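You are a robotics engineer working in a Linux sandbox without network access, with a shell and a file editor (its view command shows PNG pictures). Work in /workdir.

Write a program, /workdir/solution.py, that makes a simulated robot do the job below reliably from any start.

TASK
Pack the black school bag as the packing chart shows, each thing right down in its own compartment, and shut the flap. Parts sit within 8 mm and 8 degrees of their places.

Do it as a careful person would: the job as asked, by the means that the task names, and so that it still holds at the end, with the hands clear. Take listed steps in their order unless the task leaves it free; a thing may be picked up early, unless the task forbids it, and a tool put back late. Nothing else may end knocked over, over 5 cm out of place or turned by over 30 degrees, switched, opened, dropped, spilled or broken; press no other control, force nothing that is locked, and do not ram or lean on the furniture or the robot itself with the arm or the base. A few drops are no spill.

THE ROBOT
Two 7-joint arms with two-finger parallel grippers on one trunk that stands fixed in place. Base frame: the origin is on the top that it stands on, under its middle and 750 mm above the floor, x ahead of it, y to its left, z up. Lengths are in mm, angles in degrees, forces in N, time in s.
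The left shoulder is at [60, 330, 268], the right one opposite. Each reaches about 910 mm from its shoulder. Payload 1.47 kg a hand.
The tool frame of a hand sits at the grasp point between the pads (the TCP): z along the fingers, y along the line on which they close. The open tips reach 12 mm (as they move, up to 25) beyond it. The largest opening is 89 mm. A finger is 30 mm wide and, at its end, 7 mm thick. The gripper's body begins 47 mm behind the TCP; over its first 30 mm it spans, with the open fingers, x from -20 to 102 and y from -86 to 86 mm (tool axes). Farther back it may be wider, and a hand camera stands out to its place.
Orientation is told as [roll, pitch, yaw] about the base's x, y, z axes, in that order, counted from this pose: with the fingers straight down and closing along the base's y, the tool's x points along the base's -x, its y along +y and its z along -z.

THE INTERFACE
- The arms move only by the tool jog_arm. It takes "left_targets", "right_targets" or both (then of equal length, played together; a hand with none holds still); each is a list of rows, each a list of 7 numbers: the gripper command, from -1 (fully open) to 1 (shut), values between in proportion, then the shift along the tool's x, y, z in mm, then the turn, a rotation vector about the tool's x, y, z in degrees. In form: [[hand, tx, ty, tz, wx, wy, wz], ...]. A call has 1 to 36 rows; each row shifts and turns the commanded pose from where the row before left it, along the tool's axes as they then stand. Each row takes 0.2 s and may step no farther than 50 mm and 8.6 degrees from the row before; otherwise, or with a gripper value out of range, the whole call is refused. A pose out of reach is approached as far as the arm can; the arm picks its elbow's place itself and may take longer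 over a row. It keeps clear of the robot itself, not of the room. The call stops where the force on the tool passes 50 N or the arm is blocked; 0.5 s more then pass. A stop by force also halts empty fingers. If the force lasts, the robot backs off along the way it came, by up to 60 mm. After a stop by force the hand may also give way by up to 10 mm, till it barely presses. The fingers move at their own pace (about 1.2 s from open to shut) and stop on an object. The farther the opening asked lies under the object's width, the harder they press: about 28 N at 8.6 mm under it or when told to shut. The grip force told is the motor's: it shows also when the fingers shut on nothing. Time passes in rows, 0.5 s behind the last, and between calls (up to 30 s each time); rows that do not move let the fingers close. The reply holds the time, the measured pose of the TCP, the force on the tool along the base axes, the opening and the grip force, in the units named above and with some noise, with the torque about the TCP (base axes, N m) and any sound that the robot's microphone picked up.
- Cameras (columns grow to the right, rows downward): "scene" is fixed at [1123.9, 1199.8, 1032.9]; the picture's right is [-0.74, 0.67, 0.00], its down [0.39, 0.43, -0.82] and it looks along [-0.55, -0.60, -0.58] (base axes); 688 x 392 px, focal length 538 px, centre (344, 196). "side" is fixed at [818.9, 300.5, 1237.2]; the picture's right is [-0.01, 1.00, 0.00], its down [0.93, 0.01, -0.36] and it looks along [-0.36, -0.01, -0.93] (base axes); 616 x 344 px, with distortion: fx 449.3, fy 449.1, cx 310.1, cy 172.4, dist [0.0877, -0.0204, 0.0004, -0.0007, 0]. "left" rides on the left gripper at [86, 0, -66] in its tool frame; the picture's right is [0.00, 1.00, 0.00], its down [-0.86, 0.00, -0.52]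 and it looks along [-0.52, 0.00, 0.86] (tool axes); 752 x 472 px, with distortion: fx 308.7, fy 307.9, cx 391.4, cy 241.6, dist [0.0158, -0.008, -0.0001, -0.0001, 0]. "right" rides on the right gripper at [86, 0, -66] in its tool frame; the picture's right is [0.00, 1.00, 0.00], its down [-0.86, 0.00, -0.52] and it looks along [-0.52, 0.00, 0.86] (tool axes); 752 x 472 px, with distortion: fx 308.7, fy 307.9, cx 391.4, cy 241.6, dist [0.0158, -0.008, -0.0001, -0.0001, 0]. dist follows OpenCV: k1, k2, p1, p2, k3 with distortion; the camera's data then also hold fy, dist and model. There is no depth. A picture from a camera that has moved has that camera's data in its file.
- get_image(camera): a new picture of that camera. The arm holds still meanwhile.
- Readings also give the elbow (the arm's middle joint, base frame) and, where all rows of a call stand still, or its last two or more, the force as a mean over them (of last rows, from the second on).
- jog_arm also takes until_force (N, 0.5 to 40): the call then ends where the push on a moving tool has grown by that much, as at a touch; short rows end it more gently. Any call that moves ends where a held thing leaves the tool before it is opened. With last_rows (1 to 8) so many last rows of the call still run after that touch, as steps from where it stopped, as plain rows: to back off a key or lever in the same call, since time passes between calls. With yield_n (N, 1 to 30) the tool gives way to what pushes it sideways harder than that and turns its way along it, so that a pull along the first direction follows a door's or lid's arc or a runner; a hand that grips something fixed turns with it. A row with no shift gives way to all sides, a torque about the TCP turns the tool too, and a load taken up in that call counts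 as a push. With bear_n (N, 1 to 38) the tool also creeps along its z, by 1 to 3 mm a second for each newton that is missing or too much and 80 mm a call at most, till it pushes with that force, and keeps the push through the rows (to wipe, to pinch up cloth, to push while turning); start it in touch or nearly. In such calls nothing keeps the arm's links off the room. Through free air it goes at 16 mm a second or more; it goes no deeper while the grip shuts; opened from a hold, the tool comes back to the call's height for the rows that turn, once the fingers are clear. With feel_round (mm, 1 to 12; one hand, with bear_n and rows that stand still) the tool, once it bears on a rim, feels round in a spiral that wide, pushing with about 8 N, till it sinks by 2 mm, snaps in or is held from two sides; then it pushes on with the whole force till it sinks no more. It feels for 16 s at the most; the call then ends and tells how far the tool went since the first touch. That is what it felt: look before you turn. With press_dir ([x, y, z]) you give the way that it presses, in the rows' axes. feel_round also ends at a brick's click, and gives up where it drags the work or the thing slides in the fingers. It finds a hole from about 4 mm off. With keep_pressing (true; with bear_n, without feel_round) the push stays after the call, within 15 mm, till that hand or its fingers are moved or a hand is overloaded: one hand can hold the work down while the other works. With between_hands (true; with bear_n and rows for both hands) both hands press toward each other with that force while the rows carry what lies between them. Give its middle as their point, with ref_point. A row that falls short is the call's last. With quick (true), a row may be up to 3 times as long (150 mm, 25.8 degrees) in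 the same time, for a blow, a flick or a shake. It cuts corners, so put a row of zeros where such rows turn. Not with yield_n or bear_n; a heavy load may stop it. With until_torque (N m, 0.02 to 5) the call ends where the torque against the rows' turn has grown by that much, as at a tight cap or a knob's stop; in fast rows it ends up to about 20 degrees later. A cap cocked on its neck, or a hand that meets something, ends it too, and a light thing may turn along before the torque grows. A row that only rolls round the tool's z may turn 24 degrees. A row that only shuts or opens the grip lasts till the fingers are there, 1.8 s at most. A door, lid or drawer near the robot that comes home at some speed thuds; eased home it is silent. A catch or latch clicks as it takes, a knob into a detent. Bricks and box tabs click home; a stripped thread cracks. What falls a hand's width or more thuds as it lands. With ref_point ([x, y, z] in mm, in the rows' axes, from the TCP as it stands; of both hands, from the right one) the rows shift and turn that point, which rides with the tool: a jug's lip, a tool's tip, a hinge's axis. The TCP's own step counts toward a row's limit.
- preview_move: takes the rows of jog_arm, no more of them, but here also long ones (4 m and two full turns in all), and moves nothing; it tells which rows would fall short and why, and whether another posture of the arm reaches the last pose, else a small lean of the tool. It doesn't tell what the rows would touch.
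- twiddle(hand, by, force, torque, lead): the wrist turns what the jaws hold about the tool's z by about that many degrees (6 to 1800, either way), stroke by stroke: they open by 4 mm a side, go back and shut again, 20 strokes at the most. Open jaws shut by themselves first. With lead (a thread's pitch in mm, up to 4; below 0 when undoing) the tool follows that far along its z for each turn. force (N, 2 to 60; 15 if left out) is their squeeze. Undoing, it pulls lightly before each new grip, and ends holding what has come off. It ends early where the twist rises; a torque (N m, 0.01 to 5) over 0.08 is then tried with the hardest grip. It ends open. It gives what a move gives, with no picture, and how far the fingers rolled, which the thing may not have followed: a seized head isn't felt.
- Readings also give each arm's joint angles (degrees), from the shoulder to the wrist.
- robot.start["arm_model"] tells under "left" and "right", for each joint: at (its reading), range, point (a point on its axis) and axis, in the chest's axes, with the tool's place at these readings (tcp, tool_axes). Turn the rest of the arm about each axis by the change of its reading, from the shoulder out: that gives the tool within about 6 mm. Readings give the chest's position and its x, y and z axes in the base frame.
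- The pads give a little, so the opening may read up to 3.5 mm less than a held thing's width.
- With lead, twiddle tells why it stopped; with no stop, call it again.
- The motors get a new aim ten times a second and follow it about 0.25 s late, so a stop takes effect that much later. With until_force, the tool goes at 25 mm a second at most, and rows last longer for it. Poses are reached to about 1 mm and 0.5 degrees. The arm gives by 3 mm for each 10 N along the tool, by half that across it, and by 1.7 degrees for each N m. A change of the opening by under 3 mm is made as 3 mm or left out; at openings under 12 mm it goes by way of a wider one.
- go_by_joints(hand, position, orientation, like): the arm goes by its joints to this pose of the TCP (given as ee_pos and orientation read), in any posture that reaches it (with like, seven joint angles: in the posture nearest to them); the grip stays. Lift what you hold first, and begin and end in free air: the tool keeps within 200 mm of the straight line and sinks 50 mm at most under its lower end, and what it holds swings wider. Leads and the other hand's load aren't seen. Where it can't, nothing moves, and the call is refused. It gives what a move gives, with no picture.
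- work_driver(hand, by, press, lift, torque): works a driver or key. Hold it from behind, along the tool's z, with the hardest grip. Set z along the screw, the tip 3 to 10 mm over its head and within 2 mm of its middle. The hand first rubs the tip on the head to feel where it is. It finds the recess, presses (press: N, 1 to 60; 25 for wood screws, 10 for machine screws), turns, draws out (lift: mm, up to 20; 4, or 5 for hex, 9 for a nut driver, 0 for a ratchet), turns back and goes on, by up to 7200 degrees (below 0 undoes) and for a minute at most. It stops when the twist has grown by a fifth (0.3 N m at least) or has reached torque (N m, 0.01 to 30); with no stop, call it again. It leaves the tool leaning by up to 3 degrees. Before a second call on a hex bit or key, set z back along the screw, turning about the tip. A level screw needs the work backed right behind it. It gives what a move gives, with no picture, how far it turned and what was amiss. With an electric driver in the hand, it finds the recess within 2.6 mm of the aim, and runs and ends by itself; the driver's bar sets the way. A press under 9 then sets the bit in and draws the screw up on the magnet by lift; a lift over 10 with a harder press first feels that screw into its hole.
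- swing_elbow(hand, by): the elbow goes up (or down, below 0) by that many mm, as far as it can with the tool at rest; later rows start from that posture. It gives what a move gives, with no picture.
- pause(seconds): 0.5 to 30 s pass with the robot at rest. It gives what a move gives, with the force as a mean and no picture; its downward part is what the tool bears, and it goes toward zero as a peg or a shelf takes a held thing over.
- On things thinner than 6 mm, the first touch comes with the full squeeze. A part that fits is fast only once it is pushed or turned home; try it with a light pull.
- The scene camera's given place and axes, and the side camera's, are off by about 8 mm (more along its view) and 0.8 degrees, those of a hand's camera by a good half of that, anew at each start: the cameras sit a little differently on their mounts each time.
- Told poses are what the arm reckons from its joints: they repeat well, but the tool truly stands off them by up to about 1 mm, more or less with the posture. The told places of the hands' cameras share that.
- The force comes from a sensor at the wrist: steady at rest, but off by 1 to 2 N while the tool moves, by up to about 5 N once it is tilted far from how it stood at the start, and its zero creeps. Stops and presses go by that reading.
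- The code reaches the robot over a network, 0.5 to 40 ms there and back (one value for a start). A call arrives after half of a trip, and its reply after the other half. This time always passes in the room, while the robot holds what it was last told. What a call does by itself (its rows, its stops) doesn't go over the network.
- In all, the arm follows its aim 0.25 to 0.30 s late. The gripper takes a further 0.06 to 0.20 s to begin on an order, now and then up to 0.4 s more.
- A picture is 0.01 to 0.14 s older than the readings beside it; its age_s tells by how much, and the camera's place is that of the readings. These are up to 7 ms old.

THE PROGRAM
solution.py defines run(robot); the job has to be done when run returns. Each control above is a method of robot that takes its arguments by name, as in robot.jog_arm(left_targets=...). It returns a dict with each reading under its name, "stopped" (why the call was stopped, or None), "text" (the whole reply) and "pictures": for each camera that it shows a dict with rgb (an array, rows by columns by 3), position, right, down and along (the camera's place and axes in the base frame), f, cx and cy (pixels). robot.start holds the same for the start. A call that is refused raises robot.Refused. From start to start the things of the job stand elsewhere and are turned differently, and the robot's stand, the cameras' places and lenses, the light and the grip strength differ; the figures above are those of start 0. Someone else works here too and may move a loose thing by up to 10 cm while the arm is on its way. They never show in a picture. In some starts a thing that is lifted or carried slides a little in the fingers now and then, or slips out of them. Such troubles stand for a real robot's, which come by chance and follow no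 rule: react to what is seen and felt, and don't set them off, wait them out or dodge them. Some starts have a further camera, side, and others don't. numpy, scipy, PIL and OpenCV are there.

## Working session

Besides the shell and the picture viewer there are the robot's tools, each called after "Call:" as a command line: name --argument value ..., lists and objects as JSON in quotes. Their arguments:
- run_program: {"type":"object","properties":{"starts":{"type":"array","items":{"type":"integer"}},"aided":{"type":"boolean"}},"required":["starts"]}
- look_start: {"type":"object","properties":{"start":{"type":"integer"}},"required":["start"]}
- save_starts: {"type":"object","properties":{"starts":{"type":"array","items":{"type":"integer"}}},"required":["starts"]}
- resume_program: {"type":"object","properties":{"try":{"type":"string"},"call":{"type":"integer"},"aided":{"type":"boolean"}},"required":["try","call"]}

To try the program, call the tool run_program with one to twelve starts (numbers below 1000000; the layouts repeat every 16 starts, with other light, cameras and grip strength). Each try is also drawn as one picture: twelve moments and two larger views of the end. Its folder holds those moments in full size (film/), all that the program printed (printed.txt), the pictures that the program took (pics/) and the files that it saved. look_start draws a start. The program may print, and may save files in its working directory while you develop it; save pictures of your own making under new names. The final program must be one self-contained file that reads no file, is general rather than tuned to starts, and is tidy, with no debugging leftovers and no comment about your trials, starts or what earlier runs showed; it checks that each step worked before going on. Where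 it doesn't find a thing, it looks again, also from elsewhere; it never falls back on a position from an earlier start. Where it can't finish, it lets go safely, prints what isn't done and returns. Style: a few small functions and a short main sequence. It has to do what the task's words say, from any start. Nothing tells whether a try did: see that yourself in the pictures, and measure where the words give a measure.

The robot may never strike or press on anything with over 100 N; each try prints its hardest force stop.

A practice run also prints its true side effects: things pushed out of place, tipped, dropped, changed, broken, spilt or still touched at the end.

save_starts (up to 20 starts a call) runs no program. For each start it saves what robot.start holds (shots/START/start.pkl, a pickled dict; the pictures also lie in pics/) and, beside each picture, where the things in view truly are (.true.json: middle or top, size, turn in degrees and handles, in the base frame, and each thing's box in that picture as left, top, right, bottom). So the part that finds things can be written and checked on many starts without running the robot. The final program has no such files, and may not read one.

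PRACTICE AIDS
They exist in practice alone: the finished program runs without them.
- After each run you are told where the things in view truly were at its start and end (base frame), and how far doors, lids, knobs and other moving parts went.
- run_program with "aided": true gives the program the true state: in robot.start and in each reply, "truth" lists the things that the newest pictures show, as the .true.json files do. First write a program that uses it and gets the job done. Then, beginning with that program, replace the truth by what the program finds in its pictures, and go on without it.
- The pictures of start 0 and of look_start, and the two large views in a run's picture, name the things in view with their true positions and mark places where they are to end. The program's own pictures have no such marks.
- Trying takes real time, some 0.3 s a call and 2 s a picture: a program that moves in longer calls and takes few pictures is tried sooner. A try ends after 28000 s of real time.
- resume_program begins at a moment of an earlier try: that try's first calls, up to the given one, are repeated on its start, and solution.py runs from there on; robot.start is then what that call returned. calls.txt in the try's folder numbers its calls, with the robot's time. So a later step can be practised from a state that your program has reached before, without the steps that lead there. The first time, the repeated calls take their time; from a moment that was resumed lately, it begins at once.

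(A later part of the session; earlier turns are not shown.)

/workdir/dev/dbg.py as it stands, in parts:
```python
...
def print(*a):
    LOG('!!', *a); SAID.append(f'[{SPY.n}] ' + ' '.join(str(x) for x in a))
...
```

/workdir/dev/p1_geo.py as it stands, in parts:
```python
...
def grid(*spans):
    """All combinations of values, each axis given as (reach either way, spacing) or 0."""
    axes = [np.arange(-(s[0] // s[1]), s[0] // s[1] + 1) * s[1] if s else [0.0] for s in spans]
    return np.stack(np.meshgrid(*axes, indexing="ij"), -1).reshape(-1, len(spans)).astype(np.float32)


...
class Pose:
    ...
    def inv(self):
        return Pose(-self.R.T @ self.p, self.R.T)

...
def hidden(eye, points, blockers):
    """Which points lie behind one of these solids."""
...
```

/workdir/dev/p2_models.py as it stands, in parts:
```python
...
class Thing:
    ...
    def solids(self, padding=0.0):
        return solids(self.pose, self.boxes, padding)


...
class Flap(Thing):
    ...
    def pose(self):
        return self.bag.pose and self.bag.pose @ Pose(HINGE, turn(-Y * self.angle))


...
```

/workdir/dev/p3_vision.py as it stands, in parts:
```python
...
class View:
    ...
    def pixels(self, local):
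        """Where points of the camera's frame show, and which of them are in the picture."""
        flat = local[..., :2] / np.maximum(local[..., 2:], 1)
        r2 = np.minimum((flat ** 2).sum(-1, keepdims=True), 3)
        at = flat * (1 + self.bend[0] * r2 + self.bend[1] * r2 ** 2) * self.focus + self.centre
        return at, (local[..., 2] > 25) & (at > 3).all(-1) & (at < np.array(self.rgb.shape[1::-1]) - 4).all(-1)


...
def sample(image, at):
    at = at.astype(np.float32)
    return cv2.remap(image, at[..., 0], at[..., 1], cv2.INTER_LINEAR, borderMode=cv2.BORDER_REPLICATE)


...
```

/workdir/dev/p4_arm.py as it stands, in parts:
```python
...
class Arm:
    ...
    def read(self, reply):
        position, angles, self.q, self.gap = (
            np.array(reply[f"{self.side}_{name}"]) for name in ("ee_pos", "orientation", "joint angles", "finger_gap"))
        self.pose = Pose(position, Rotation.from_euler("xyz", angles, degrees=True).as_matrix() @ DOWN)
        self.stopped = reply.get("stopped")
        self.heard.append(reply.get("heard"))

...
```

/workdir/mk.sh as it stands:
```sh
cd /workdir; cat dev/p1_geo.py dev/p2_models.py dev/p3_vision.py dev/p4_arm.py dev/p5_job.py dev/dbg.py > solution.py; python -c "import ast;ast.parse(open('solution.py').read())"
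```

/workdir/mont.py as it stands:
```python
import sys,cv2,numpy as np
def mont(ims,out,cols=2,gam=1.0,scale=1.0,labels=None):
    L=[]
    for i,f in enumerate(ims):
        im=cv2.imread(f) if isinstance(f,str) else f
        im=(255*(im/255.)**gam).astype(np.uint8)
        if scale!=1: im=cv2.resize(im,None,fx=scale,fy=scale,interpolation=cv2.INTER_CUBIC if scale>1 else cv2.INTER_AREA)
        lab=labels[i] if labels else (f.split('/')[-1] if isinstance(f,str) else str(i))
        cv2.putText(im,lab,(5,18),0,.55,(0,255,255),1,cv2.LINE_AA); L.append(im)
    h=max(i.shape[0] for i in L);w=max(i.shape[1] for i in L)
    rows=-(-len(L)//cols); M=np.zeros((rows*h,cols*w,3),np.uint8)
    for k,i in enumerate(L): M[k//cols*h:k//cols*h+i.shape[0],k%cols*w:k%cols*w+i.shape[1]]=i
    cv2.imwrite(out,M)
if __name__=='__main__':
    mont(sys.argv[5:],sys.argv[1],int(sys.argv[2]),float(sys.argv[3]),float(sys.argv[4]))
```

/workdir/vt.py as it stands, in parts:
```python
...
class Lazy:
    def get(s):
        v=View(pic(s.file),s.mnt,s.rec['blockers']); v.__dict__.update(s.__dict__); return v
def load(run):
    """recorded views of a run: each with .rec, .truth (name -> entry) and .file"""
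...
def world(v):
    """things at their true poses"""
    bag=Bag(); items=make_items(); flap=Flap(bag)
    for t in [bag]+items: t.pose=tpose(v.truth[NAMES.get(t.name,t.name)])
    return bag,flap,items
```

```bash
cd /workdir && cat dev/p5_job.py dev/dbg.py
```

```text
# ---------------------------------------------------------------- finding ways and things

class Scene:
    """The arms and what is known of the things on the desk."""

    def __init__(self, robot):
        self.robot = robot
        self.left, self.right = Arm(robot, "left"), Arm(robot, "right")
        self.bag, self.items = Bag(), make_items()
        self.flap = Flap(self.bag)
        self.things, self.packed = [self.bag, self.flap] + self.items, []

    def other(self, arm):
        return self.right if arm is self.left else self.left

    def nearer(self, point):
        return self.left if point[1] > (self.bag.pose.p[1] if self.bag.pose else 0) else self.right

    def place(self, item):
        return self.bag.pose @ item.place

    def holds(self, item):
        """Whether the thing was last seen right down in its compartment."""
        if not item.pose:
            return False
        seat = self.place(item).inv() @ item.pose
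        return norm(seat.p) < 7 and abs(seat.R[2, 2]) > np.cos(np.radians(6))

    def obstacles(self, arm, *but):
        other = self.other(arm)
        known = [thing.solids() for thing in self.things if thing.pose and thing not in (arm.load, *but)]
        return np.vstack([ROOM, other.links(other.q), other.hand(), *known] + [UNSEEN] * (not self.bag.pose))

    def picture(self, arm):
        other = self.other(arm)
        blockers = np.vstack([solids(arm.pose, hand_boxes(arm.gap)[:-1], 2.0), other.hand(), other.links(other.q)])
        return View(self.robot.get_image(camera=arm.side)["pictures"][arm.side], arm.mount, blockers)

    def starts(self, arm, routes, gap, *but):
        """The postures from which the arm can follow these routes (poses and a tag), each with the room that it leaves."""
        obstacles = self.obstacles(arm, *but)
        for goals, tag in routes:
            poses = arm.path(goals[0], goals, 50, 12)
            if all(clearance(solids(pose, hand_boxes(min(gap, FULL_GAP))), obstacles) > 1 for pose in poses):
                rooms = ((arm.room_along(q, poses, obstacles), q) for q in arm.postures(poses[0]))
                yield from ((room, q, goals[0], tag) for room, q in rooms if room > 0)

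    def enter(self, arm, routes, gap, *but):
        """Swing to the start of the first route that leaves ample room, or else the most; gives its tag."""
        obstacles, options = self.obstacles(arm), []
        for room, q, pose, tag in self.starts(arm, routes, gap, *but):
            for way in ([q], [arm.lifted(arm.q), arm.lifted(q), q]):
                legs = [arm.room_swinging(a, b, obstacles) for a, b in zip([arm.q] + way, way)]
                options.append((min(room, *legs) - len(way), way, pose, tag))
                if min(legs) > min(room, 20):
                    break
            if options[-1][0] > 20:
                break
        for room, way, pose, tag in sorted(options, key=lambda option: -option[0])[:3]:
            if room > 0 and all(arm.swing(arm.chain(q)[0], q) for q in way[:-1]) and arm.swing(pose, way[-1]):
                return tag
        raise Trouble(f"the {arm.side} arm finds no free way")

    def face(self, arm, target, azimuth, elevation, distance):
        """Bring the hand's camera to where it sees the target from about that side."""
        changes = product((0, 50, 110), (0, 12), (0, 15, -15, 35, -35))
        self.enter(arm, [([viewpoint(target, azimuth + a, elevation + e, distance + d)], None) for d, e, a in changes], FULL_GAP)

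    def look(self, arm, *where):
        self.face(arm, *where)
        return self.picture(arm)

    def watch(self, arm):
        """Put this hand where it sees the bag's mouth and leaves it free for the other."""
        if not (arm.post and arm.post.near(arm.pose, 2, 2)):
            self.face(arm, self.bag.pose @ (10, 0, 215), self.bag.pose.yaw - 48 * arm.sense, 28, 330)
            arm.post = arm.pose

    def track_bag(self, views):
        """Keep up with the bag and what is in it, in case it has been moved."""
        seen = follow(views, self.bag, self.things, grid((30, 2), (30, 2), 0, 0, 0, (6, 1)), self.bag.unmoved) > 0.25
        if not (seen or recognise(views, self.bag, self.things)):
            raise Trouble("the bag is not where it was seen")
        for item in self.packed:
            item.pose = self.place(item)


def find_bag(scene):
    """Look down on the desk from one side after another till the bag is found."""
    for arm, *where in ((scene.left, -80, 88, 440), (scene.left, 0, 88, 440), (scene.right, -90, 58, 470), (scene.left, 80, 88, 440)):
        if recognise([scene.look(arm, np.array([370, 200, 100]), *where)], scene.bag, scene.things):
            return
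    raise Trouble("the bag was not found")


def calibrate(scene):
    """Learn from pictures of the bag how the hand cameras sit on their mounts."""
    bag, views = scene.bag, []
    for arm, sides in ((scene.left, ((-90, 82), (0, 70), (90, 75))), (scene.right, ((-90, 70), (-20, 78), (90, 88)))):
        arm.mount = Mount()
        for azimuth, elevation in sides:
            views.append(scene.look(arm, bag.pose @ (20, -30 * arm.sense, 120), bag.pose.yaw + azimuth, elevation, 290))
            line_up(views[-1], bag, scene.things)
        scene.watch(arm)
    fit(views, {bag: bag.freedom}, scene.things, calibrate=True)
    if support(views, bag, scene.things) < 0.55:
        raise Trouble("the pictures of the bag do not agree")


def look_round(scene, target, distance, turned=0):
    """Two pictures of a spot on the desk, from the front and from the side."""
    arm = scene.nearer(target)
    scene.watch(scene.other(arm))
    arm.open_to(FULL_GAP)
    return [scene.look(arm, target, turned + azimuth, elevation, distance) for azimuth, elevation in ((0, 68), (-90 * arm.sense, 82))]


def survey(scene):
    """Find the bag and get a first idea of where the things stand beside it."""
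    for arm in (scene.left, scene.right):
        arm.rise(420)
    find_bag(scene)
    calibrate(scene)
    for side in (Y, -Y):
        views = look_round(scene, scene.bag.pose.p + 320 * side + (40, 0, 100), 330)
        for item in scene.items:
            item.pose or recognise(views, item, scene.things)


def find(scene, item):
    """Look for the thing where it was last seen, then all over the desk; gives the pictures that show it."""
    spots = [(np.array([380, y, 100]), 340, turned) for turned in (0, 40) for y in (520, -120, 280, 100)]
    if item.pose:
        spots.insert(0, (item.pose.p * (1, 1, 0) + Z * min(165, item.top), 260, 0))
    for spot in spots:
        views = look_round(scene, *spot)
        if recognise(views, item, scene.things):
            return views
    item.pose = None
    raise Trouble(f"the {item.name} was not found")


# ---------------------------------------------------------------- handling the things

CARRY_HEIGHT = 200.0        # of the bottom of a carried thing
ENTRY_HEIGHT = 136.0        # of its bottom, just over the dividers
GRIP_DEPTH = 20.0


class Hold:
    """A thing between the fingers; grip is the tool's pose in the thing's frame. After trouble it is put back."""

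    def __init__(self, scene, arm, item, width):
        self.scene, self.arm, self.item, self.width, self.origin = scene, arm, item, width, item.pose
        arm.open_to(0)
        arm.load, self.grip = item, item.pose.inv() @ arm.pose
        self.check()

    def __enter__(self):
        return self

    def __exit__(self, *trouble):
        if self.arm.load:
            self.carry(aloft(self.item, self.item.pose), aloft(self.item, self.origin))
            self.set_down(self.origin)

    def let_go(self, slack):
        self.arm.load = None
        self.arm.open_to(self.width + slack)

    def check(self):
        arm = self.arm
        if abs(arm.gap + 1 - self.width) > 4 or "left the tool" in str(arm.stopped):
            self.let_go(14)
            arm.rise(400)
            raise Trouble(f"the {self.item.name} is not in the fingers")
        self.item.pose = arm.pose @ self.grip.inv()

    def carry(self, *goals, **options):
        """Take the thing through these poses; tells whether it got there."""
        reached = self.arm.move(*[goal @ self.grip for goal in goals], **options)
        self.check()
        return reached

    def regard(self, with_bag=True):
        """See anew how the thing hangs in the fingers and where the bag stands."""
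        scene, item, axes = self.scene, self.item, self.arm.pose.R
        views = [scene.picture(scene.other(self.arm)), scene.picture(self.arm)]
        sliding = give(3, 0.5, 3, 0.3, 2, 0.3, axes=axes)
        follow(views, item, scene.things, grid((24, 2), 0, (20, 2), 0, (15, 1.5), 0), sliding, axes)
        if with_bag:
            scene.track_bag(views)
            fit(views, {item: sliding, scene.bag: scene.bag.unmoved}, scene.things, spreads=(1, 1))
        self.grip = item.pose.inv() @ self.arm.pose

    def set_down(self, pose):
        """Lower the thing onto this place till it bears, and let go."""
        self.carry(pose.raised(15), step=5, until_force=5)
        self.carry(self.item.pose.raised(-30), step=2, until_force=3)
        self.let_go(18)
        self.arm.move(self.arm.aim @ Pose(-Z * 60), step=20)
        self.arm.rise(330)


def take(scene, arm, item, views, grip, width):
    """Come down on the thing from over it, looking on the way whether it is still there, and grip it."""
    arm.open_to(width + 20)
    for height in (GRIP_DEPTH + 25, 0):
        views = views + [scene.picture(arm)]
        follow(views[-1:], item, scene.things, grid((4, 1), (4, 1), 0, 0, 0, 0), item.freedom)
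        there = support(views[-1:], item, scene.things) > 0.25
        fit(views, {item: item.freedom}, scene.things)
        goal = (item.pose @ grip).raised(height)
        if not (there and (arm.move(goal) if height else arm.feel(goal))):
            arm.rise(330)
            raise Trouble(f"the {item.name} is not where it was seen")
    return Hold(scene, arm, item, width)


def stand_up(scene, arm, item, views):
    """Take a lying thing by its top end and stand it on the other, within the place where it lay."""
    lying = item.pose
    up = lying.R[2] if item.round else np.round(lying.R[2])
    across = np.cross(up, Z)
    width = item.width if item.round else abs(across) @ item.size

    def ways_to_it():
        for lean in np.radians((40, 34, 28, 22, 15)):
            fingers = -np.sin(lean) * Z - np.cos(lean) * up
            tips = Pose(Z * (item.size[2] / 2 - 26) - up * 3, np.array([np.cross(across, fingers), across, fingers]).T)
            grip = tips @ Pose(-Z * tip_reach(width))
            if any(start[0] > 12 for start in scene.starts(arm, ways_down(grip), width + 18, item)):
                yield [lying.raised(height) @ grip for height in (130, 0, 290)], grip

    def ways_down(grip):
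        for shift, yaw in product((45, 0, -45), (-90, -45, 90, 135, -135, 45, 180, 0)):
            standing = Pose(lying @ (Z * shift), turn(Z * yaw) @ np.array([up, -across, Z])).at_height(5 + item.size[2] / 2)
            if clearance(solids(standing, item.boxes), scene.obstacles(arm, item)[1:]) > 25:
                hand = standing @ grip
                yield [hand.raised(200), hand, hand @ Pose(-Z * 60), (hand @ Pose(-Z * 60)).at_height(330)], standing
    if width > FULL_GAP - 6:
        raise Trouble(f"the {item.name} lies too flat to be gripped")
    with take(scene, arm, item, views, scene.enter(arm, ways_to_it(), width + 20, item), width) as hold:
        hold.carry(lying.raised(290), step=25)
        standing = scene.enter(arm, ways_down(hold.grip), width + 18)
        hold.carry(standing.raised(60))
        hold.regard(with_bag=False)
        hold.set_down(standing)


def aloft(item, pose):
    return pose.at_height(CARRY_HEIGHT + item.size[2] / 2)


def way_to_bag(scene, item):
    """The poses by which a thing that is lifted comes over its compartment: from the side, to pass the flap."""
    place = scene.place(item)
    beside = (place.inv() @ item.pose).p[1]
    return [aloft(item, pose) for pose in (item.pose, place @ Pose(Y * 0.75 * beside), place)]


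def release_height(scene, arm, item, grip):
    """How far over its place the thing has to be let go, for the fingers to stay clear."""
    hand, obstacles = scene.place(item) @ grip, scene.obstacles(arm, item)
    return next((h for h in range(90) if clearance(solids(hand.raised(h), hand_boxes(item.width + 7)), obstacles) > 2.5), 90)


def pick(scene, arm, item, views):
    """Take the upright thing by its top."""
    def routes():
        for lean, yaw in product((0, 14, -14, 27, -27), (0, 180, 90, -90) if item.round else (-90, 90)):
            grip = hand_pose(Z * (item.size[2] / 2 - GRIP_DEPTH), yaw, lean) @ Pose(-Z * tip_reach(item.width))
            released = scene.place(item).raised(release_height(scene, arm, item, grip) + 1)
            yield [pose @ grip for pose in (item.pose.raised(110), item.pose, *way_to_bag(scene, item), released)], grip
    return take(scene, arm, item, views, scene.enter(arm, routes(), item.width + 7, item), item.width)


def lower(scene, hold, aside):
    """Feel the held thing down into its compartment; tells whether it went in."""
    item = hold.item

    def over(bottom):
        return (scene.place(item) @ Pose(aside)).at_height(bottom + item.size[2] / 2)
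    hold.regard()
    hold.carry(over(CARRY_HEIGHT - 10))
    if not hold.carry(over(ENTRY_HEIGHT), step=5, until_force=5):
        return False
    hold.regard()
    last = scene.place(item).raised(release_height(scene, hold.arm, item, hold.grip) or -2)
    for goal, step in ((over(ENTRY_HEIGHT - 8), 3), (over(ENTRY_HEIGHT - 42), 2.5), (last, 5)):
        if not hold.carry(goal, step=step, until_force=5):
            break
    return item.pose.p[2] < last.p[2] + 12


def insert(scene, hold):
    """Bring the held thing into its compartment and let go."""
    arm, item = hold.arm, hold.item
    way = way_to_bag(scene, item)
    hold.carry(item.pose.raised(60), step=15)
    hold.carry(*way)
    for aside in ((0, 0, 0), (0, 0, 0), (1.5, 0, 0), (-1.5, 0, 0), (0, 2, 0), (0, -2, 0)):
        if lower(scene, hold, aside):
            hold.let_go(7)
            arm.move(arm.aim.raised(40), step=10)
            arm.rise(330)
            arm.open_to(FULL_GAP)
            return
        hold.carry(aloft(item, item.pose), step=10)
    raise Trouble(f"the {item.name} does not go into its compartment")


def seated(scene, arm, item):
    """Look whether the thing has gone right down."""
    views = [scene.picture(scene.other(arm)), scene.picture(arm)]
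    scene.track_bag(views)
    item.pose = scene.place(item)
    steps, play = grid((4, 1), (6, 1.5), (30, 2), 0, 0, 0), give(2, 2, 3, 1, 1, 1)
    return follow(views, item, scene.things, steps, play, scene.bag.pose.R) > 0.35 and scene.holds(item)


def pack(scene, item):
    """Find the thing, stand it up if it lies, and put it into its compartment."""
    views = find(scene, item)
    if abs(item.pose.R[2, 2]) < 0.9:
        stand_up(scene, scene.nearer(item.pose.p), item, views)
        views = find(scene, item)
    if item.pose.R[2, 2] < 0.9:
        raise Trouble(f"the {item.name} does not stand")
    if not scene.holds(item):
        arm = scene.nearer(item.pose.p)
        scene.watch(scene.other(arm))
        with pick(scene, arm, item, views) as hold:
            insert(scene, hold)
        if not seated(scene, arm, item):
            raise Trouble(f"the {item.name} is not seen down in its compartment")
    scene.packed.append(item)


def flap_is_open(scene):
    scene.watch(scene.left)
    scene.flap.angle = OPEN
    seen = support([scene.picture(scene.left)], scene.flap, scene.things) > 0.25
    scene.flap.angle = OPEN * seen
    return seen


def lead_flap(scene):
    """Take the flap's right edge loosely between the fingers, lead it down and slip out from under it."""
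    arm, bag = scene.right, scene.bag

    def routes():
        for lean, radius in product((-45, -39, -33), (90, 110)):
            held = [bag.pose @ hand_pose(HINGE + turn(-Y * angle) @ (radius, -152, 0), 90, lean) for angle in range(OPEN, 24, -25)]
            beside = [pose.shifted(bag.pose.R @ (0, -48, 0)) for pose in held]
            yield [beside[0].raised(120), beside[0], *held, beside[-1]], [beside[0], *held]
    arm.open_to(FULL_GAP)
    beside, *held = scene.enter(arm, routes(), FULL_GAP, scene.flap)
    if arm.move(beside):
        arm.move(*held, step=8, until_force=10)
        arm.move(arm.aim.shifted(bag.pose.R @ (0, -48, 0)), step=10)
    arm.rise(350)


def press_flap(scene):
    """Press lightly on the flap; tells whether it lies right down."""
    arm, tips = scene.right, tip_reach(0)
    spots = [scene.bag.pose @ hand_pose((65, -70, HINGE[2] + tips + 1.5), yaw) for yaw in (90, -90, 0, 180)]
    arm.open_to(0)
    spot = scene.enter(arm, [([pose.raised(110), pose.raised(5)], pose) for pose in spots], 0)
    arm.feel(spot.raised(-6), force=8)
    down = arm.pose.p[2] < spot.p[2] + 3
    arm.rise(330)
    return down


def shut_flap(scene):
    """Bring the flap down, and make sure that its catch has taken."""
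    scene.right.heard.clear()
    if flap_is_open(scene):
        lead_flap(scene)
    if flap_is_open(scene) or not ("click" in str(scene.right.heard) or press_flap(scene)):
        raise Trouble("the flap is not shut")


def attempt(step, *arguments):
    """Try a step a few times; tells whether it worked."""
    for _ in range(3):
        try:
            step(*arguments)
            return True
        except Trouble as trouble:
            print(f"{step.__name__}: {trouble}")
    return False


def run(robot):
    scene = Scene(robot)
    if not attempt(survey, scene):
        return print("Not done: nothing is packed.")
    for item in scene.items * 2:
        item in scene.packed or attempt(pack, scene, item)
    unpacked = [item.name for item in scene.items if item not in scene.packed]
    if unpacked:
        return print("Not done: the flap is open, and not packed are:", ", ".join(unpacked))
    print("Done." if attempt(shut_flap, scene) else "Not done: the flap is not shut.")


import pickle, time, inspect, builtins
np.set_printoptions(precision=1, suppress=True, linewidth=250)
DEBUG = False
LINES, RECS, SAID = [], [], []
NAMES = {'pencil tin': 'small pencil tin', 'teal flask': 'small teal flask', 'document case': 'frosted document case'}
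def LOG(*a): LINES.append(' '.join(str(x) for x in a))
def print(*a):
    LOG('!!', *a); SAID.append(f'[{SPY.n}] ' + ' '.join(str(x) for x in a))
def show(p): return p and f"{p.p} {turn_of(p.R)}"
class Spy:
    def __init__(s, r): s.r, s.start, s.Refused, s.truth, s.n, s.seen = r, r.start, r.Refused, {t['name']: t for t in r.start.get('truth', [])}, 0, []
    def __getattr__(s, name):
        def f(**kw):
            try: rep = getattr(s.r, name)(**kw)
            except s.Refused as e:
                LOG('  REFUSED', name, str(e)[:200]); raise
            s.n += 1
            s.seen = rep.get('truth', [])
            for t in s.seen:
                o = s.truth.get(t['name']); s.truth[t['name']] = t
                if o and (np.linalg.norm(np.subtract(o['centre'], t['centre'])) > 2 or abs(o.get('yaw', 0) - t.get('yaw', 0)) > 2):
                    LOG('     T', t['name'], '->', t['centre'], t.get('yaw'), t.get('tilt'), t.get('now', ''))
            if name != 'get_image' and 'time' in rep:
                s.time = rep['time']
                sides = [h for h in ('left', 'right') if h + '_targets' in kw or kw.get('hand') == h]
                extra = [str(rep['stopped'])[:90]] if rep.get('stopped') else []
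                extra += [l[:120] for l in rep['text'].split('\n') if not l.startswith(('hardest', 'left_', 'right_', 'chest', 'time', 'left j', 'right j', 'stop'))]
                if 'leant' in rep['text']: SAID.append(f'[{s.n}] ' + str([l for l in extra if 'leant' in l]))
                LOG(f'  [{s.n}] {rep["time"]} {name[:4]}', *[f'{h[0].upper()} {rep[h + "_ee_pos"]} {rep[h + "_orientation"]} F{rep[h + "_contact_force"]} gap {rep[h + "_finger_gap"]} q{[round(a) for a in rep[h + "_joint angles"]]}' for h in sides], extra or '')
            return rep
        return f
def ERR(t):
    x = SPY.truth.get(NAMES.get(t.name, t.name))
    if not (x and t.pose): return ''
    c = t.pose @ (0, 0, 87) if t.name == 'school bag' else t.pose.p
    return f"err {c - x['centre']} yaw {x['yaw']} tilt {x['tilt']}"
def wrapf(owner, name, after):
    g = globals(); old = g[name] if owner is None else getattr(owner, name)
    def f(*a, **k):
        r = old(*a, **k); after(r, *a); return r
    f.__name__ = name
    g.__setitem__(name, f) if owner is None else setattr(owner, name, f)
def _rec(v, scene, arm):
    st = [f.function for f in inspect.stack(0)[1:12] if f.function not in ('f', '<listcomp>')]
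    RECS.append(dict(call=SPY.n, side=arm.side, stack=st, blockers=v.blockers, told=(v.told.p, v.told.R), tool=(arm.pose.p, arm.pose.R), gap=arm.gap,
        poses={t.name: (t.pose.p, t.pose.R) for t in scene.things if t.pose}, truth=SPY.seen, mount=arm.mount))
    v.n = SPY.n
wrapf(Scene, 'picture', _rec)
def sups(V, t, o): return [f'{v.n}:{support([v], t, o):.2f}' for v in V]
wrapf(None, 'recognise', lambda r, V, t, o: LOG('recognise', t.name, r, round(t.merit, 2), show(t.pose), sups(V, t, o) if t.pose else '', ERR(t)))
wrapf(None, 'follow', lambda r, V, t, o, *a: LOG('follow', inspect.stack(0)[2].function, t.name, round(r, 2), show(t.pose), sups(V, t, o), ERR(t)))
wrapf(None, 'calibrate', lambda r, s: LOG('calibrated', round(SUP[0], 2), show(s.bag.pose), ERR(s.bag), s.left.mount.step, s.right.mount.step))
wrapf(None, 'lower', lambda r, s, h, a: (LOG('lower', h.item.name, r, s.place(h.item).step_to(h.item.pose), ERR(h.item)), r or SAID.append(f'[{SPY.n}] blocked {h.item.name}')))
wrapf(None, 'seated', lambda r, s, a, t: LOG('seated', t.name, r, s.place(t).step_to(t.pose), ERR(t)))
wrapf(None, 'flap_is_open', lambda r, s: LOG('flap open', r, round(SUP[0], 2), SPY.truth.get('school bag flap', {}).get('now')))
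SUP = [0]
wrapf(None, 'support', lambda r, *a: SUP.__setitem__(0, r))
_regard = Hold.regard
def regard(h, **k):
    before = h.item.pose; _regard(h, **k); LOG('regard', h.item.name, 'slide', before.step_to(h.item.pose), ERR(h.item), 'bag', ERR(h.scene.bag))
Hold.regard = regard
_run = run
def run(robot):
    global SPY
    SPY = Spy(robot); LINES.clear(); RECS.clear(); SAID.clear(); t0 = time.process_time()
    try: _run(SPY)
    finally:
        for r in RECS: r['mount'] = (r['mount'].step, r['mount'].information)
        pickle.dump(RECS, open('recs.pkl', 'wb')); open('log.txt', 'w').write('\n'.join(LINES) + '\n')
        builtins.print(' | '.join(SAID)[-700:], f'cpu {time.process_time() - t0:.0f}')
```

```bash
cd /workdir && sh mk.sh; ls dev *.py *.sh; cat dev/vt.py 2>/dev/null || cat vt.py; cat dev/ev5.py 2>/dev/null || cat ev5.py; ls runs; grep -E '^(recog|seated|lower|!!|flap|calib)' runs/012_start1/log.txt | cut -c1-220
```

```text
ba.py
d1.py
d2.py
dall.sh
dry.py
ev.py
ev1.py
ev2.py
ev3.py
ev4.py
ev5.py
le.py
le2.py
le3.py
le4.py
mk.sh
mont.py
shapefit.py
solution.py
tl.py
tri.py
vt.py

dev:
arm_old.py
base.py
dbg.py
e1.py
e2.py
e3.py
e4.py
e5.py
e6.py
p1_geo.py
p2_models.py
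p3_vision.py
p4_arm.py
p5_job.py
# dev helpers for vision tests
import glob,json,time,pickle,sys
for f in ('p1_geo','p2_models','p3_vision'): exec(open(f'/workdir/dev/{f}.py').read())
from mont import mont
DEBUG=False
np.set_printoptions(precision=2,suppress=True,linewidth=200)
CAM=Pose([86,0,-66],Rotation.from_matrix(np.array([[0,1,0],[-.857,0,-.515],[-.515,0,.857]]).T).as_matrix())
def pic(f):
    j=json.load(open(f.replace('.png','.json'))); j['rgb']=cv2.imread(f)[...,::-1].copy(); return j
def view(f,mount,gap=89):
    v=View(pic(f),mount,None); v.blockers=solids(v.told@CAM.inv(),hand_boxes(gap)[:-1],2.0); v.file=f; return v
def draw(v,things,others=None,scale=2,gam=.7):
    im=cv2.resize((255*(v.rgb[...,::-1]/255.)**gam).astype(np.uint8),None,fx=scale,fy=scale,interpolation=cv2.INTER_CUBIC)
    for t in things:
        o=Outline(v,t,others or things,3); m,tr=o.misses(1.)
        for a,mi,w in zip(o.at,m,tr):
            cv2.circle(im,tuple(int(x) for x in ((a+.5)*scale-.5)*16),18,(0,255,0) if abs(mi)<1 and w>.4 else (0,0,255),-1,cv2.LINE_AA,4)
    return im
NAMES={'red dictionary':'red dictionary','pencil tin':'small pencil tin','teal flask':'small teal flask','document case':'frosted document case'}
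def tpose(t):
    if 'bag' in t['name']: return Pose(t['centre'],turn(Z*(t['yaw']-90))@turn(-Y*t['tilt'])) @ Pose(-Z*87)
    if 60<t.get('tilt',0)<120: return Pose(t['centre'],turn(Z*(t['yaw']-180))@np.array([-Z,-X,Y]).T)
    return Pose(t['centre'],turn(Z*(t['yaw']-90)))
def show(p): return f"{p.p} {turn_of(p.R)}"
def per_edge(sets,spread=1.5):
    """sets: list of (views, thing, others); prints the offset that each edge wants"""
    acc={}
    for V,t,al in sets:
        e=t.edges; perp=e[:,:3]-e[:,3:6]*(e[:,:3]*e[:,3:6]).sum(1,keepdims=True)
        keys=[tuple(np.round(np.r_[p,n],1)+0.) for p,n in zip(perp,e[:,6:12])]
        for v in V:
            o=Outline(v,t,al,2*spread+1); m,tr=o.misses(spread)
            for i,J,a,w in zip(o.index,o.by_thing[:,:3],m,tr): acc.setdefault(keys[i],[]).append(np.r_[J,a,w])
    for k,r in acc.items():
        r=np.array(r); J,m,tr=r[:,:3],r[:,3],r[:,4]; d=np.zeros(3)
        for sc in (2,1.5,1,.7,.5,.5):
            w=tr/(1+((m-J@d)/sc)**2)**2; H=J.T@(J*w[:,None])+.3*np.eye(3); d=np.linalg.solve(H,J.T@(w*m))
        print(np.array(k[:3]),np.array(k[3:]).astype(int),'n',len(r),'inl %.2f'%((tr*(abs(m-J@d)<.7)).mean()),'d',d,'sd',np.diag(np.linalg.inv(H))**.5*.7)
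class Lazy:
    def get(s):
        v=View(pic(s.file),s.mnt,s.rec['blockers']); v.__dict__.update(s.__dict__); return v
def load(run):
    """recorded views of a run: each with .rec, .truth (name -> entry) and .file"""
    R=pickle.load(open(f'/workdir/runs/{run}/recs.pkl','rb'))
    F=sorted(f for f in glob.glob(f'/workdir/runs/{run}/pics/*.png') if '000_' not in f and 'scene' not in f and 'side' not in f)
    M={}; V=[]; T={}
    for f in glob.glob(f'/workdir/shots/{int(run.split("start")[1])%16}/pics/*.true.json'):
        T.update({t['name']:t for t in json.load(open(f))['things']})
    for r,f in zip(R,F):
        if r['side'] not in M:
            M[r['side']]=Mount(); M[r['side']].step,M[r['side']].information=r['mount']
        v=Lazy(); v.mnt=M[r['side']]; v.rec,v.file=r,f
        T={**T,**{t['name']:t for t in r['truth']}}; v.truth=T; v.fresh={t['name'] for t in r['truth']}
        V.append(v)
    return V
def world(v):
    """things at their true poses"""
    bag=Bag(); items=make_items(); flap=Flap(bag)
    for t in [bag]+items: t.pose=tpose(v.truth[NAMES.get(t.name,t.name)])
    return bag,flap,items
# merit of the true pose in every pair of look_round pictures
exec(open('/workdir/vt.py').read())
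for run in sys.argv[1:]:
    V=[v for v in load(run) if 'look_round' in v.rec['stack']]
    for a,b in zip(V[::2],V[1::2]):
        vs=[a.get(),b.get()]; bag,flap,items=world(b); al=[bag,flap]+items; out=[]
        for t in items:
            if norm(t.pose.p[:2]-(vs[0].pose.p[:2]+vs[1].pose.p[:2])/2)>250 or norm((bag.pose.inv()@t.pose.p)[1])<160: continue
            maps=[likeness(v.colour,t).astype(np.float32) for v in vs]; P=t.pose
            c=[coverage([v],[m],t.pose.p[None],*t.marks(t.pose.R))[0] for v,m in zip(vs,maps)]
            cols=np.vstack([sample(v.colour,v.pixels(v.pose.inv()@(t.pose.p+t.marks(t.pose.R)[0]))[0][None])[0] for v in vs])
            if t.name in sys.argv[0] or np.mean(c)<.6: out.append(f"{t.name[-6:]} s{support(vs,t,al):.2f} c{c[0]:.2f},{c[1]:.2f} {np.median(cols,0)}")
        print(run,a.rec['call'],*out,sep=' | ')
003_start2
004_start0
005_start0
006_start0
007_start0
008_start10
009_start0
010_start1
010_start3
010_start4
010_start5
010_start6
010_start7
011_start4
011_start5
012_start0
012_start1
013_start0
013_start1
013_start12
013_start18
013_start19
013_start2
013_start23
013_start30
013_start4
013_start5
013_start8
013_start9
recognise school bag True 0.4 [332.4 177.6   0. ] [ 0.  -0.  -2.2] ['4:0.49'] err [  3.4 -36.4   0. ] yaw 88.0 tilt 0
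calibrated [328.8 199.1   0. ] [ 0.  -0.  -3.1] err [ -0.2 -14.9   0. ] yaw 88.0 tilt 0 [ 2.6  3.7 11.5 -0.3 -0.1  0.8] [ 1.8  1.4 -9.1  0.  -0.4  0.8]
recognise red dictionary True 0.79 [361.2 490.3  54.3] [0.  0.1 2.2] ['21:0.91', '23:0.86'] err [0.2 0.3 0.3] yaw 93.0 tilt 0
recognise flowered pencil case True 0.55 [439.9 502.3  21. ] [-71.1  68.2  71. ] ['21:0.85', '23:0.69'] err [-1.1 -0.7  1. ] yaw -177.0 tilt 90
recognise teal flask False 0.3 None  
recognise pencil tin False 0.3 None  
recognise green exercise book False 0.3 None  
recognise beige reading book False 0.3 None  
recognise white magazine False 0.3 None  
recognise document case False 0.3 None  
recognise teal flask False 0.3 None  
recognise pencil tin False 0.3 None  
recognise green exercise book True 0.66 [ 416.1 -124.6   79. ] [ -0.2  -0.2 -13. ] ['27:0.78', '29:0.78'] err [ 0.1 -0.6 -1. ] yaw 78.0 tilt 0
recognise beige reading book True 0.76 [ 368.9 -113.1   83. ] [ -0.    0.3 -13. ] ['27:0.83', '29:0.89'] err [-0.1  0.9 -0. ] yaw 78.0 tilt 0
recognise white magazine True 0.79 [ 322.6 -102.3   86. ] [ -0.2  -0.  -13. ] ['27:0.88', '29:0.91'] err [-0.4  1.7  0. ] yaw 78.0 tilt 0
recognise document case True 0.64 [275.8 -91.5  88.5] [ -0.1   0.  -12.8] ['27:0.85', '29:0.76'] err [-0.2  2.5 -0.5] yaw 78.0 tilt 0
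recognise red dictionary True 0.89 [361.9 489.9  54. ] [-0.   0.   2.2] ['33:0.92', '35:0.86'] err [ 0.9 -0.1  0. ] yaw 93.0 tilt 0
lower red dictionary True [-0.3 -0.   1.1  0.1 -0.  -0.2] err [-0.4 -0.5  1.1] yaw 88.0 tilt 0
seated red dictionary True [ 0.   1.   2.8 -0.1  0.1 -0.2] err [-0.1  0.4  2.8] yaw 88.0 tilt 0
recognise flowered pencil case True 0.57 [441.7 503.3  20.9] [-70.9  68.3  70.8] ['62:0.78', '64:0.73'] err [0.7 0.3 0.9] yaw -177.0 tilt 90
recognise flowered pencil case True 0.6 [441.5 548.4  83. ] [  0.1   0.  133.1] ['84:0.87', '86:0.76'] err [ 0.5  0.4 -0. ] yaw -135.0 tilt 0
lower flowered pencil case True [ 0.4 -0.7 -0.2  0.  -0.   0.2] err [ 0.1 -1.4 -0.2] yaw 87.0 tilt 0
seated flowered pencil case True [-0.1 -1.1  0.1  0.2  0.1 -0.1] err [ 0.6 -0.7  0.1] yaw 87.0 tilt 0
recognise teal flask True 0.37 [294.  561.1  83.3] [ 0.1 -0.1 53.9] ['114:0.81', '116:0.74'] err [2.  2.1 1.3] yaw 93.0 tilt 0
lower teal flask True [-1.1 -0.8 31.4  0.1  0.2  0.2] err [0.8 0.3 1.4] yaw 38.0 tilt 0
seated teal flask True [-0.3 -0.9  1.4  1.  -0.3 -0.1] err [0.6 1.1 1.4] yaw 42.0 tilt 0
recognise pencil tin False 0.3 None  
recognise pencil tin True 0.47 [ 463.2 -135.6   85.4] [ -0.1  -0.1 -13.4] ['149:0.62', '151:0.75'] err [ 0.2 -1.6 -2.6] yaw 78.0 tilt 0
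lower pencil tin True [-0.9  2.   0.1  0.1  0.3 -0. ] err [-1.1 -0.9  0.1] yaw 87.0 tilt 0
seated pencil tin True [-0.1 -0.1 -3.5  0.  -1.  -0.6] err [ 0.5 -3.1 -3.5] yaw 87.0 tilt 0
recognise green exercise book True 0.81 [ 415.7 -123.5   79.5] [ -0.2  -0.  -13.1] ['178:0.86', '180:0.79'] err [-0.3  0.5 -0.5] yaw 78.0 tilt 0
lower green exercise book True [-1.2  1.7  6.6  0.2  0.1 -0.1] err [-0.8 -0.4 -0.4] yaw 87.0 tilt 1
seated green exercise book True [-0.6 -0.2 -1.5 -0.2 -0.3 -0.4] err [-0.1 -3.1 -1.5] yaw 87.0 tilt 0
recognise beige reading book True 0.78 [ 368.7 -113.4   83.4] [ -0.1   0.2 -13. ] ['207:0.72', '209:0.88'] err [-0.3  0.6  0.4] yaw 78.0 tilt 0
lower beige reading book True [ 0.7  0.3 16.9 -0.1 -0.2 -0.2] err [-1.  -0.2 -0.1] yaw 87.0 tilt 0
seated beige reading book True [ 0.5 -0.3 -1.2 -0.4  0.4 -0.2] err [-0.8 -1.3 -1.2] yaw 87.0 tilt 0
recognise white magazine True 0.89 [ 322.  -103.1   86.2] [ -0.1   0.1 -13. ] ['236:0.79', '238:0.67'] err [-1.   0.9  0.2] yaw 78.0 tilt 0
lower white magazine False [ -0.    0.4 115.7  -0.1  -0.1   0.1] err [-0.8  1.4 -0.3] yaw 87.0 tilt 0
lower white magazine True [-0.3  0.6 20.6 -0.1 -0.1 -0.1] err [-0.2  1.5  2.6] yaw 87.0 tilt 0
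seated white magazine True [ 0.6 -1.4 -1.6  0.3  0.3 -0. ] err [-1.3  1.6 -1.6] yaw 88.0 tilt 0
recognise document case True 0.72 [275.3 -93.6  88. ] [ -0.1  -0.  -13.1] ['274:0.54', '276:0.57'] err [-0.7  0.4 -1. ] yaw 78.0 tilt 0
lower document case True [-1.6  0.  37.7  0.   0.2  0.1] err [-0.6  1.1 -0.3] yaw 88.0 tilt 1
seated document case True [ 3.7 -0.  -1.5 -0.3  0.1 -0.4] err [-0.3  0.  -1.5] yaw 87.0 tilt 0
flap 1 150.0
!! Done.
```

```bash
cd /workdir && cat > ev6.py <<'EOF'
# colours seen at the true pose, by face
exec(open('/workdir/vt.py').read())
import collections
acc=collections.defaultdict(list)
for run in sys.argv[1:]:
    V=[v for v in load(run) if 'look_round' in v.rec['stack'] or 'find' in v.rec['stack']]
    for a in V:
        v=a.get(); bag,flap,items=world(a); al=[bag,flap]+items
        for t in items:
            if norm(t.pose.p[:2]-v.pose.p[:2])>330 or norm((bag.pose.inv()@t.pose.p)[1])<160 or abs(t.pose.R[2,2])<.9: continue
            h=t.size/2
            if t.round:
                ang=np.radians(np.arange(0,360,20)); ring=np.c_[np.cos(ang),np.sin(ang),0*ang]
                faces={'cap':np.vstack([ring*12+Z*78,ring*5+Z*78]),'shoulder':ring*24+Z*44,'side':np.vstack([ring*28+Z*z for z in (-50,-20,10,30)]),'capside':ring*21.5+Z*63}
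            else:
                faces={'top':grid((1,.5),(1,.25),0)*(h-3)+Z*h[2],'side':np.vstack([grid(0,(1,.25),(1,.25))*(h-8)+s*X*h[0] for s in (1,-1)]),'end':np.vstack([grid((1,1),0,(1,.25))*(h-3)+s*Y*h[1] for s in (1,-1)])}
            for k,P in faces.items():
                W=t.pose@P; at,seen=v.pixels(v.pose.inv()@W)
                bl=np.vstack([v.blockers,solids(t.pose,t.core)]+[o.solids(1.) for o in al if o is not t])
                seen&=~hidden(v.pose.p,W,bl)
                if seen.sum()>5: acc[t.name,k,run].append(np.median(sample(v.colour,at[seen][None])[0],0))
for k in sorted(acc): print(*k,len(acc[k]),np.median(acc[k],0),np.std(acc[k],0))
EOF
OMP_NUM_THREADS=1 python ev6.py 012_start1 010_start3 010_start4 010_start5 010_start6 010_start7 2>&1 | grep -E 'flask|tin|docu|Err|error' | cut -c1-120 | head -70
```

```text
document case end 012_start1 12 [-0.02  0.12 -0.14] [0.01 0.02 0.11]
document case side 012_start1 12 [-0.03  0.13 -0.1 ] [0.02 0.02 0.12]
document case top 012_start1 12 [-0.03  0.13  0.28] [0.   0.01 0.06]
pencil tin end 012_start1 4 [ 0.09 -0.07 -0.44] [0.01 0.03 0.16]
pencil tin side 012_start1 4 [ 0.11 -0.08 -0.57] [0.   0.15 0.41]
pencil tin top 012_start1 4 [-0.13  0.4  -0.45] [0.02 0.04 0.06]
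teal flask cap 012_start1 9 [-0.01  0.    0.25] [0.01 0.   0.1 ]
teal flask capside 012_start1 10 [-0.01 -0.   -0.09] [0.01 0.01 0.11]
teal flask shoulder 012_start1 10 [-0.8   0.05 -0.49] [0.07 0.01 0.07]
teal flask side 012_start1 10 [-0.32  0.   -0.47] [0.12 0.02 0.15]
```

```bash
cd /workdir && ls runs/012_start1/pics | head -30; cat mont.py; python - <<'EOF'
import pickle
for r in ('010_start3','011_start4','013_start4'):
    try:
        R=pickle.load(open(f'/workdir/runs/{r}/recs.pkl','rb')); print(r,len(R),set(tuple(x['stack'][:3]) for x in R))
    except Exception as e: print(r,e)
EOF
```

```text
000_left.json
000_left.png
000_right.json
000_right.png
000_scene.json
000_scene.png
000_side.json
000_side.png
004_left.json
004_left.png
007_left.json
007_left.png
009_left.json
009_left.png
012_left.json
012_left.png
016_right.json
016_right.png
018_right.json
018_right.png
021_right.json
021_right.png
026_left.json
026_left.png
028_left.json
028_left.png
033_right.json
033_right.png
036_right.json
036_right.png
import sys,cv2,numpy as np
def mont(ims,out,cols=2,gam=1.0,scale=1.0,labels=None):
    L=[]
    for i,f in enumerate(ims):
        im=cv2.imread(f) if isinstance(f,str) else f
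        im=(255*(im/255.)**gam).astype(np.uint8)
        if scale!=1: im=cv2.resize(im,None,fx=scale,fy=scale,interpolation=cv2.INTER_CUBIC if scale>1 else cv2.INTER_AREA)
        lab=labels[i] if labels else (f.split('/')[-1] if isinstance(f,str) else str(i))
        cv2.putText(im,lab,(5,18),0,.55,(0,255,255),1,cv2.LINE_AA); L.append(im)
    h=max(i.shape[0] for i in L);w=max(i.shape[1] for i in L)
    rows=-(-len(L)//cols); M=np.zeros((rows*h,cols*w,3),np.uint8)
    for k,i in enumerate(L): M[k//cols*h:k//cols*h+i.shape[0],k%cols*w:k%cols*w+i.shape[1]]=i
    cv2.imwrite(out,M)
if __name__=='__main__':
    mont(sys.argv[5:],sys.argv[1],int(sys.argv[2]),float(sys.argv[3]),float(sys.argv[4]))
010_start3 86 {('picture', 'shut_flap', 'main'), ('picture', 'look', 'stand_up'), ('picture', 'stand_up', 'pack'), ('picture', 'insert', 'pack'), ('picture', 'look', 'survey'), ('picture', 'look', 'pick'), ('picture', 'regard', 'insert'), ('picture', 'pick', 'pack'), ('picture', 'look', 'watch')}
011_start4 [Errno 2] No such file or directory: '/workdir/runs/011_start4/recs.pkl'
013_start4 4 {('look', 'run', '<module>')}
```

```bash
cd /workdir && P=runs/012_start1/pics; python mont.py /tmp/m.png 2 0.8 1 $P/026_left.png $P/028_left.png $P/033_right.png $P/036_right.png; sed -i "s/if 'look_round' in v.rec\['stack'\] or 'find' in v.rec\['stack'\]/if 'look_round' in v.rec['stack'] or v.rec['stack'][1:3]==['look','pick']/" ev6.py;  OMP_NUM_THREADS=1 python ev6.py 010_start3 010_start4 010_start5 010_start6 010_start7 009_start0 008_start10 2>&1 | grep -E 'flask|tin|docu.*top|Err|error' | cut -c1-120 | head -70
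```

```text
FileNotFoundError: [Errno 2] No such file or directory: '/workdir/runs/009_start0/recs.pkl'
```

View /tmp/m.png

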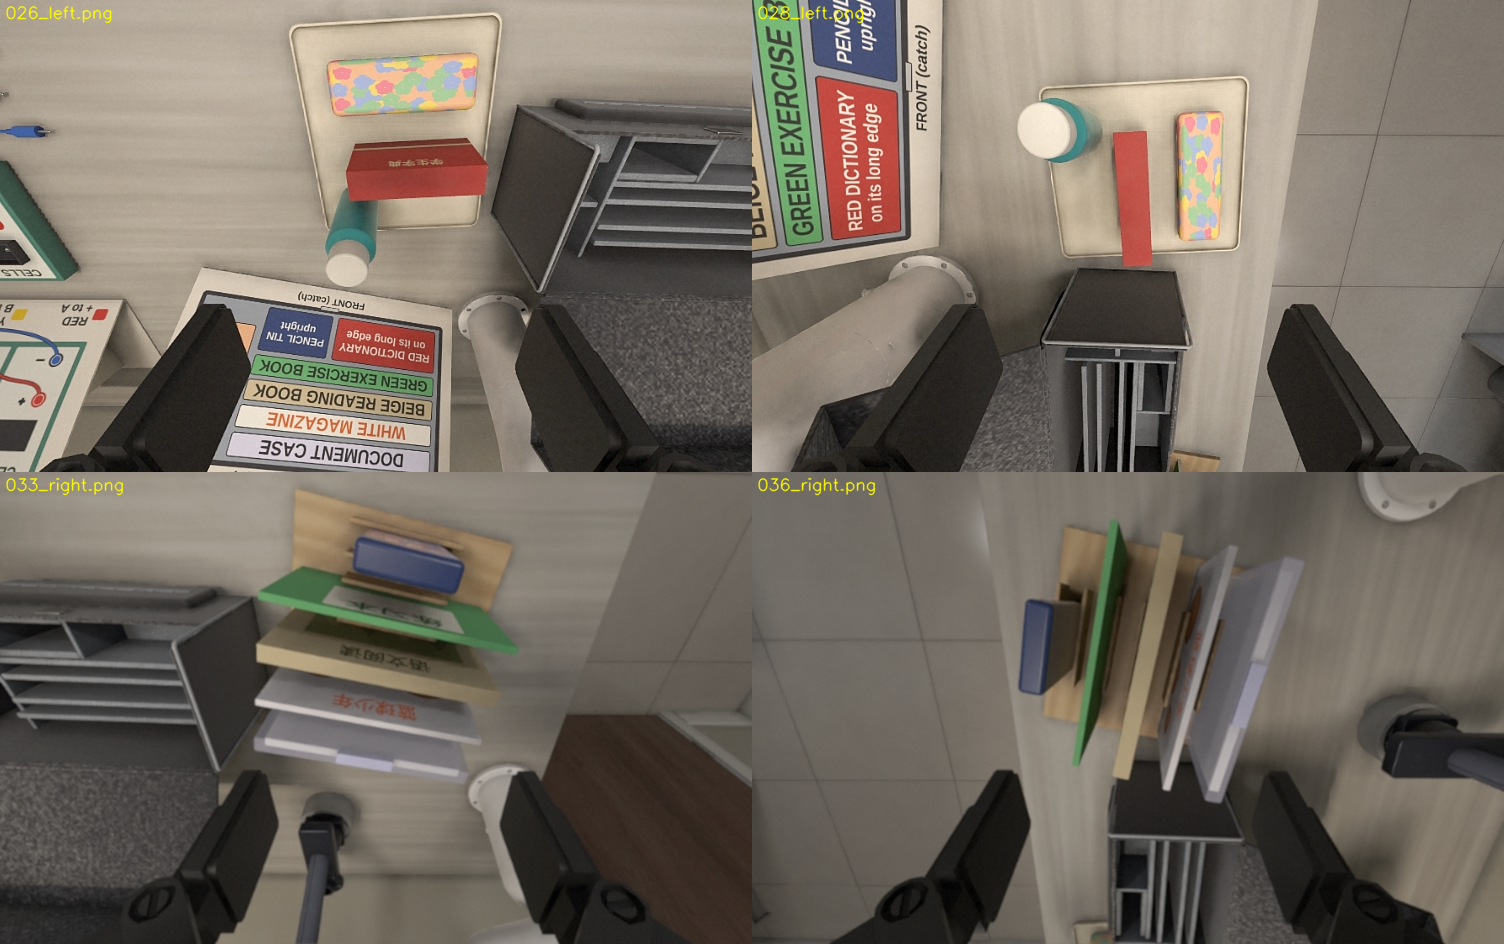

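```bash
cd /workdir && OMP_NUM_THREADS=1 python ev6.py 010_start1 010_start3 010_start4 010_start5 010_start6 010_start7 2>&1 | grep -E 'flask sh|top|Err|error' | sed 's/010_start//' | cut -c1-120 | head -70
```

```text
beige reading book top 1 3 [ 0.06 -0.17  0.21] [0.   0.   0.07]
beige reading book top 3 3 [ 0.06 -0.17  0.16] [0.   0.   0.04]
beige reading book top 4 3 [ 0.06 -0.17  0.2 ] [0.   0.   0.02]
beige reading book top 5 3 [ 0.06 -0.17  0.17] [0.   0.   0.02]
beige reading book top 6 3 [ 0.08 -0.18  0.08] [0.01 0.01 0.06]
beige reading book top 7 5 [ 0.07 -0.19  0.25] [0.   0.01 0.08]
document case top 1 5 [-0.02  0.13  0.23] [0.   0.   0.05]
document case top 3 5 [-0.03  0.14  0.21] [0.   0.01 0.1 ]
document case top 4 5 [-0.02  0.13  0.16] [0.   0.01 0.09]
document case top 5 8 [-0.03  0.14  0.21] [0.   0.01 0.09]
document case top 6 6 [-0.03  0.14  0.21] [0.01 0.01 0.14]
document case top 7 7 [-0.01  0.12  0.21] [0.01 0.01 0.06]
flowered pencil case top 1 1 [ 0.02 -0.13  0.01] [0. 0. 0.]
flowered pencil case top 3 1 [ 0.04 -0.11 -0.07] [0. 0. 0.]
flowered pencil case top 4 1 [ 0.04 -0.14  0.1 ] [0. 0. 0.]
flowered pencil case top 5 1 [ 0.08 -0.15  0.07] [0. 0. 0.]
flowered pencil case top 6 1 [ 0.04 -0.14  0.08] [0. 0. 0.]
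green exercise book top 1 2 [-0.56 -0.37 -0.21] [0.01 0.   0.08]
green exercise book top 3 2 [-0.57 -0.39 -0.2 ] [0.   0.   0.01]
green exercise book top 4 2 [-0.55 -0.37 -0.19] [0.   0.   0.02]
green exercise book top 5 2 [-0.57 -0.39 -0.22] [0.   0.   0.01]
green exercise book top 6 2 [-0.57 -0.4  -0.21] [0.   0.   0.01]
green exercise book top 7 4 [-0.57 -0.39 -0.17] [0.   0.   0.02]
pencil tin top 1 1 [-0.2   0.51 -0.78] [0. 0. 0.]
pencil tin top 3 1 [-0.21  0.52 -0.74] [0. 0. 0.]
pencil tin top 4 1 [-0.21  0.5  -0.72] [0. 0. 0.]
pencil tin top 5 1 [-0.22  0.52 -0.79] [0. 0. 0.]
pencil tin top 6 1 [-0.21  0.52 -0.8 ] [0. 0. 0.]
pencil tin top 7 3 [-0.22  0.52 -0.75] [0.   0.   0.01]
red dictionary top 1 1 [ 0.92 -0.02 -0.68] [0. 0. 0.]
red dictionary top 3 1 [ 0.92 -0.01 -0.59] [0. 0. 0.]
red dictionary top 4 1 [ 0.94 -0.01 -0.61] [0. 0. 0.]
red dictionary top 5 1 [ 0.94 -0.02 -0.62] [0. 0. 0.]
red dictionary top 6 1 [ 0.94 -0.01 -0.62] [0. 0. 0.]
red dictionary top 7 2 [ 0.93 -0.01 -0.7 ] [0.01 0.   0.  ]
teal flask shoulder 1 3 [-0.89  0.07 -0.46] [0.01 0.   0.03]
teal flask shoulder 3 3 [-0.81  0.08 -0.46] [0.04 0.01 0.04]
teal flask shoulder 4 3 [-0.92  0.07 -0.44] [0.01 0.   0.02]
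teal flask shoulder 5 3 [-0.88  0.08 -0.37] [0.   0.   0.01]
teal flask shoulder 6 3 [-0.89  0.07 -0.46] [0.02 0.   0.05]
teal flask shoulder 7 3 [-0.92  0.07 -0.56] [0.02 0.01 0.06]
white magazine top 1 4 [-0.02  0.08  0.46] [0.   0.   0.05]
white magazine top 3 4 [-0.03  0.09  0.39] [0.   0.   0.07]
white magazine top 4 4 [-0.02  0.08  0.44] [0.   0.   0.03]
white magazine top 5 6 [-0.03  0.09  0.4 ] [0.   0.   0.06]
white magazine top 6 4 [-0.01  0.07  0.35] [0.01 0.01 0.09]
white magazine top 7 6 [-0.01  0.08  0.48] [0.01 0.   0.09]
```

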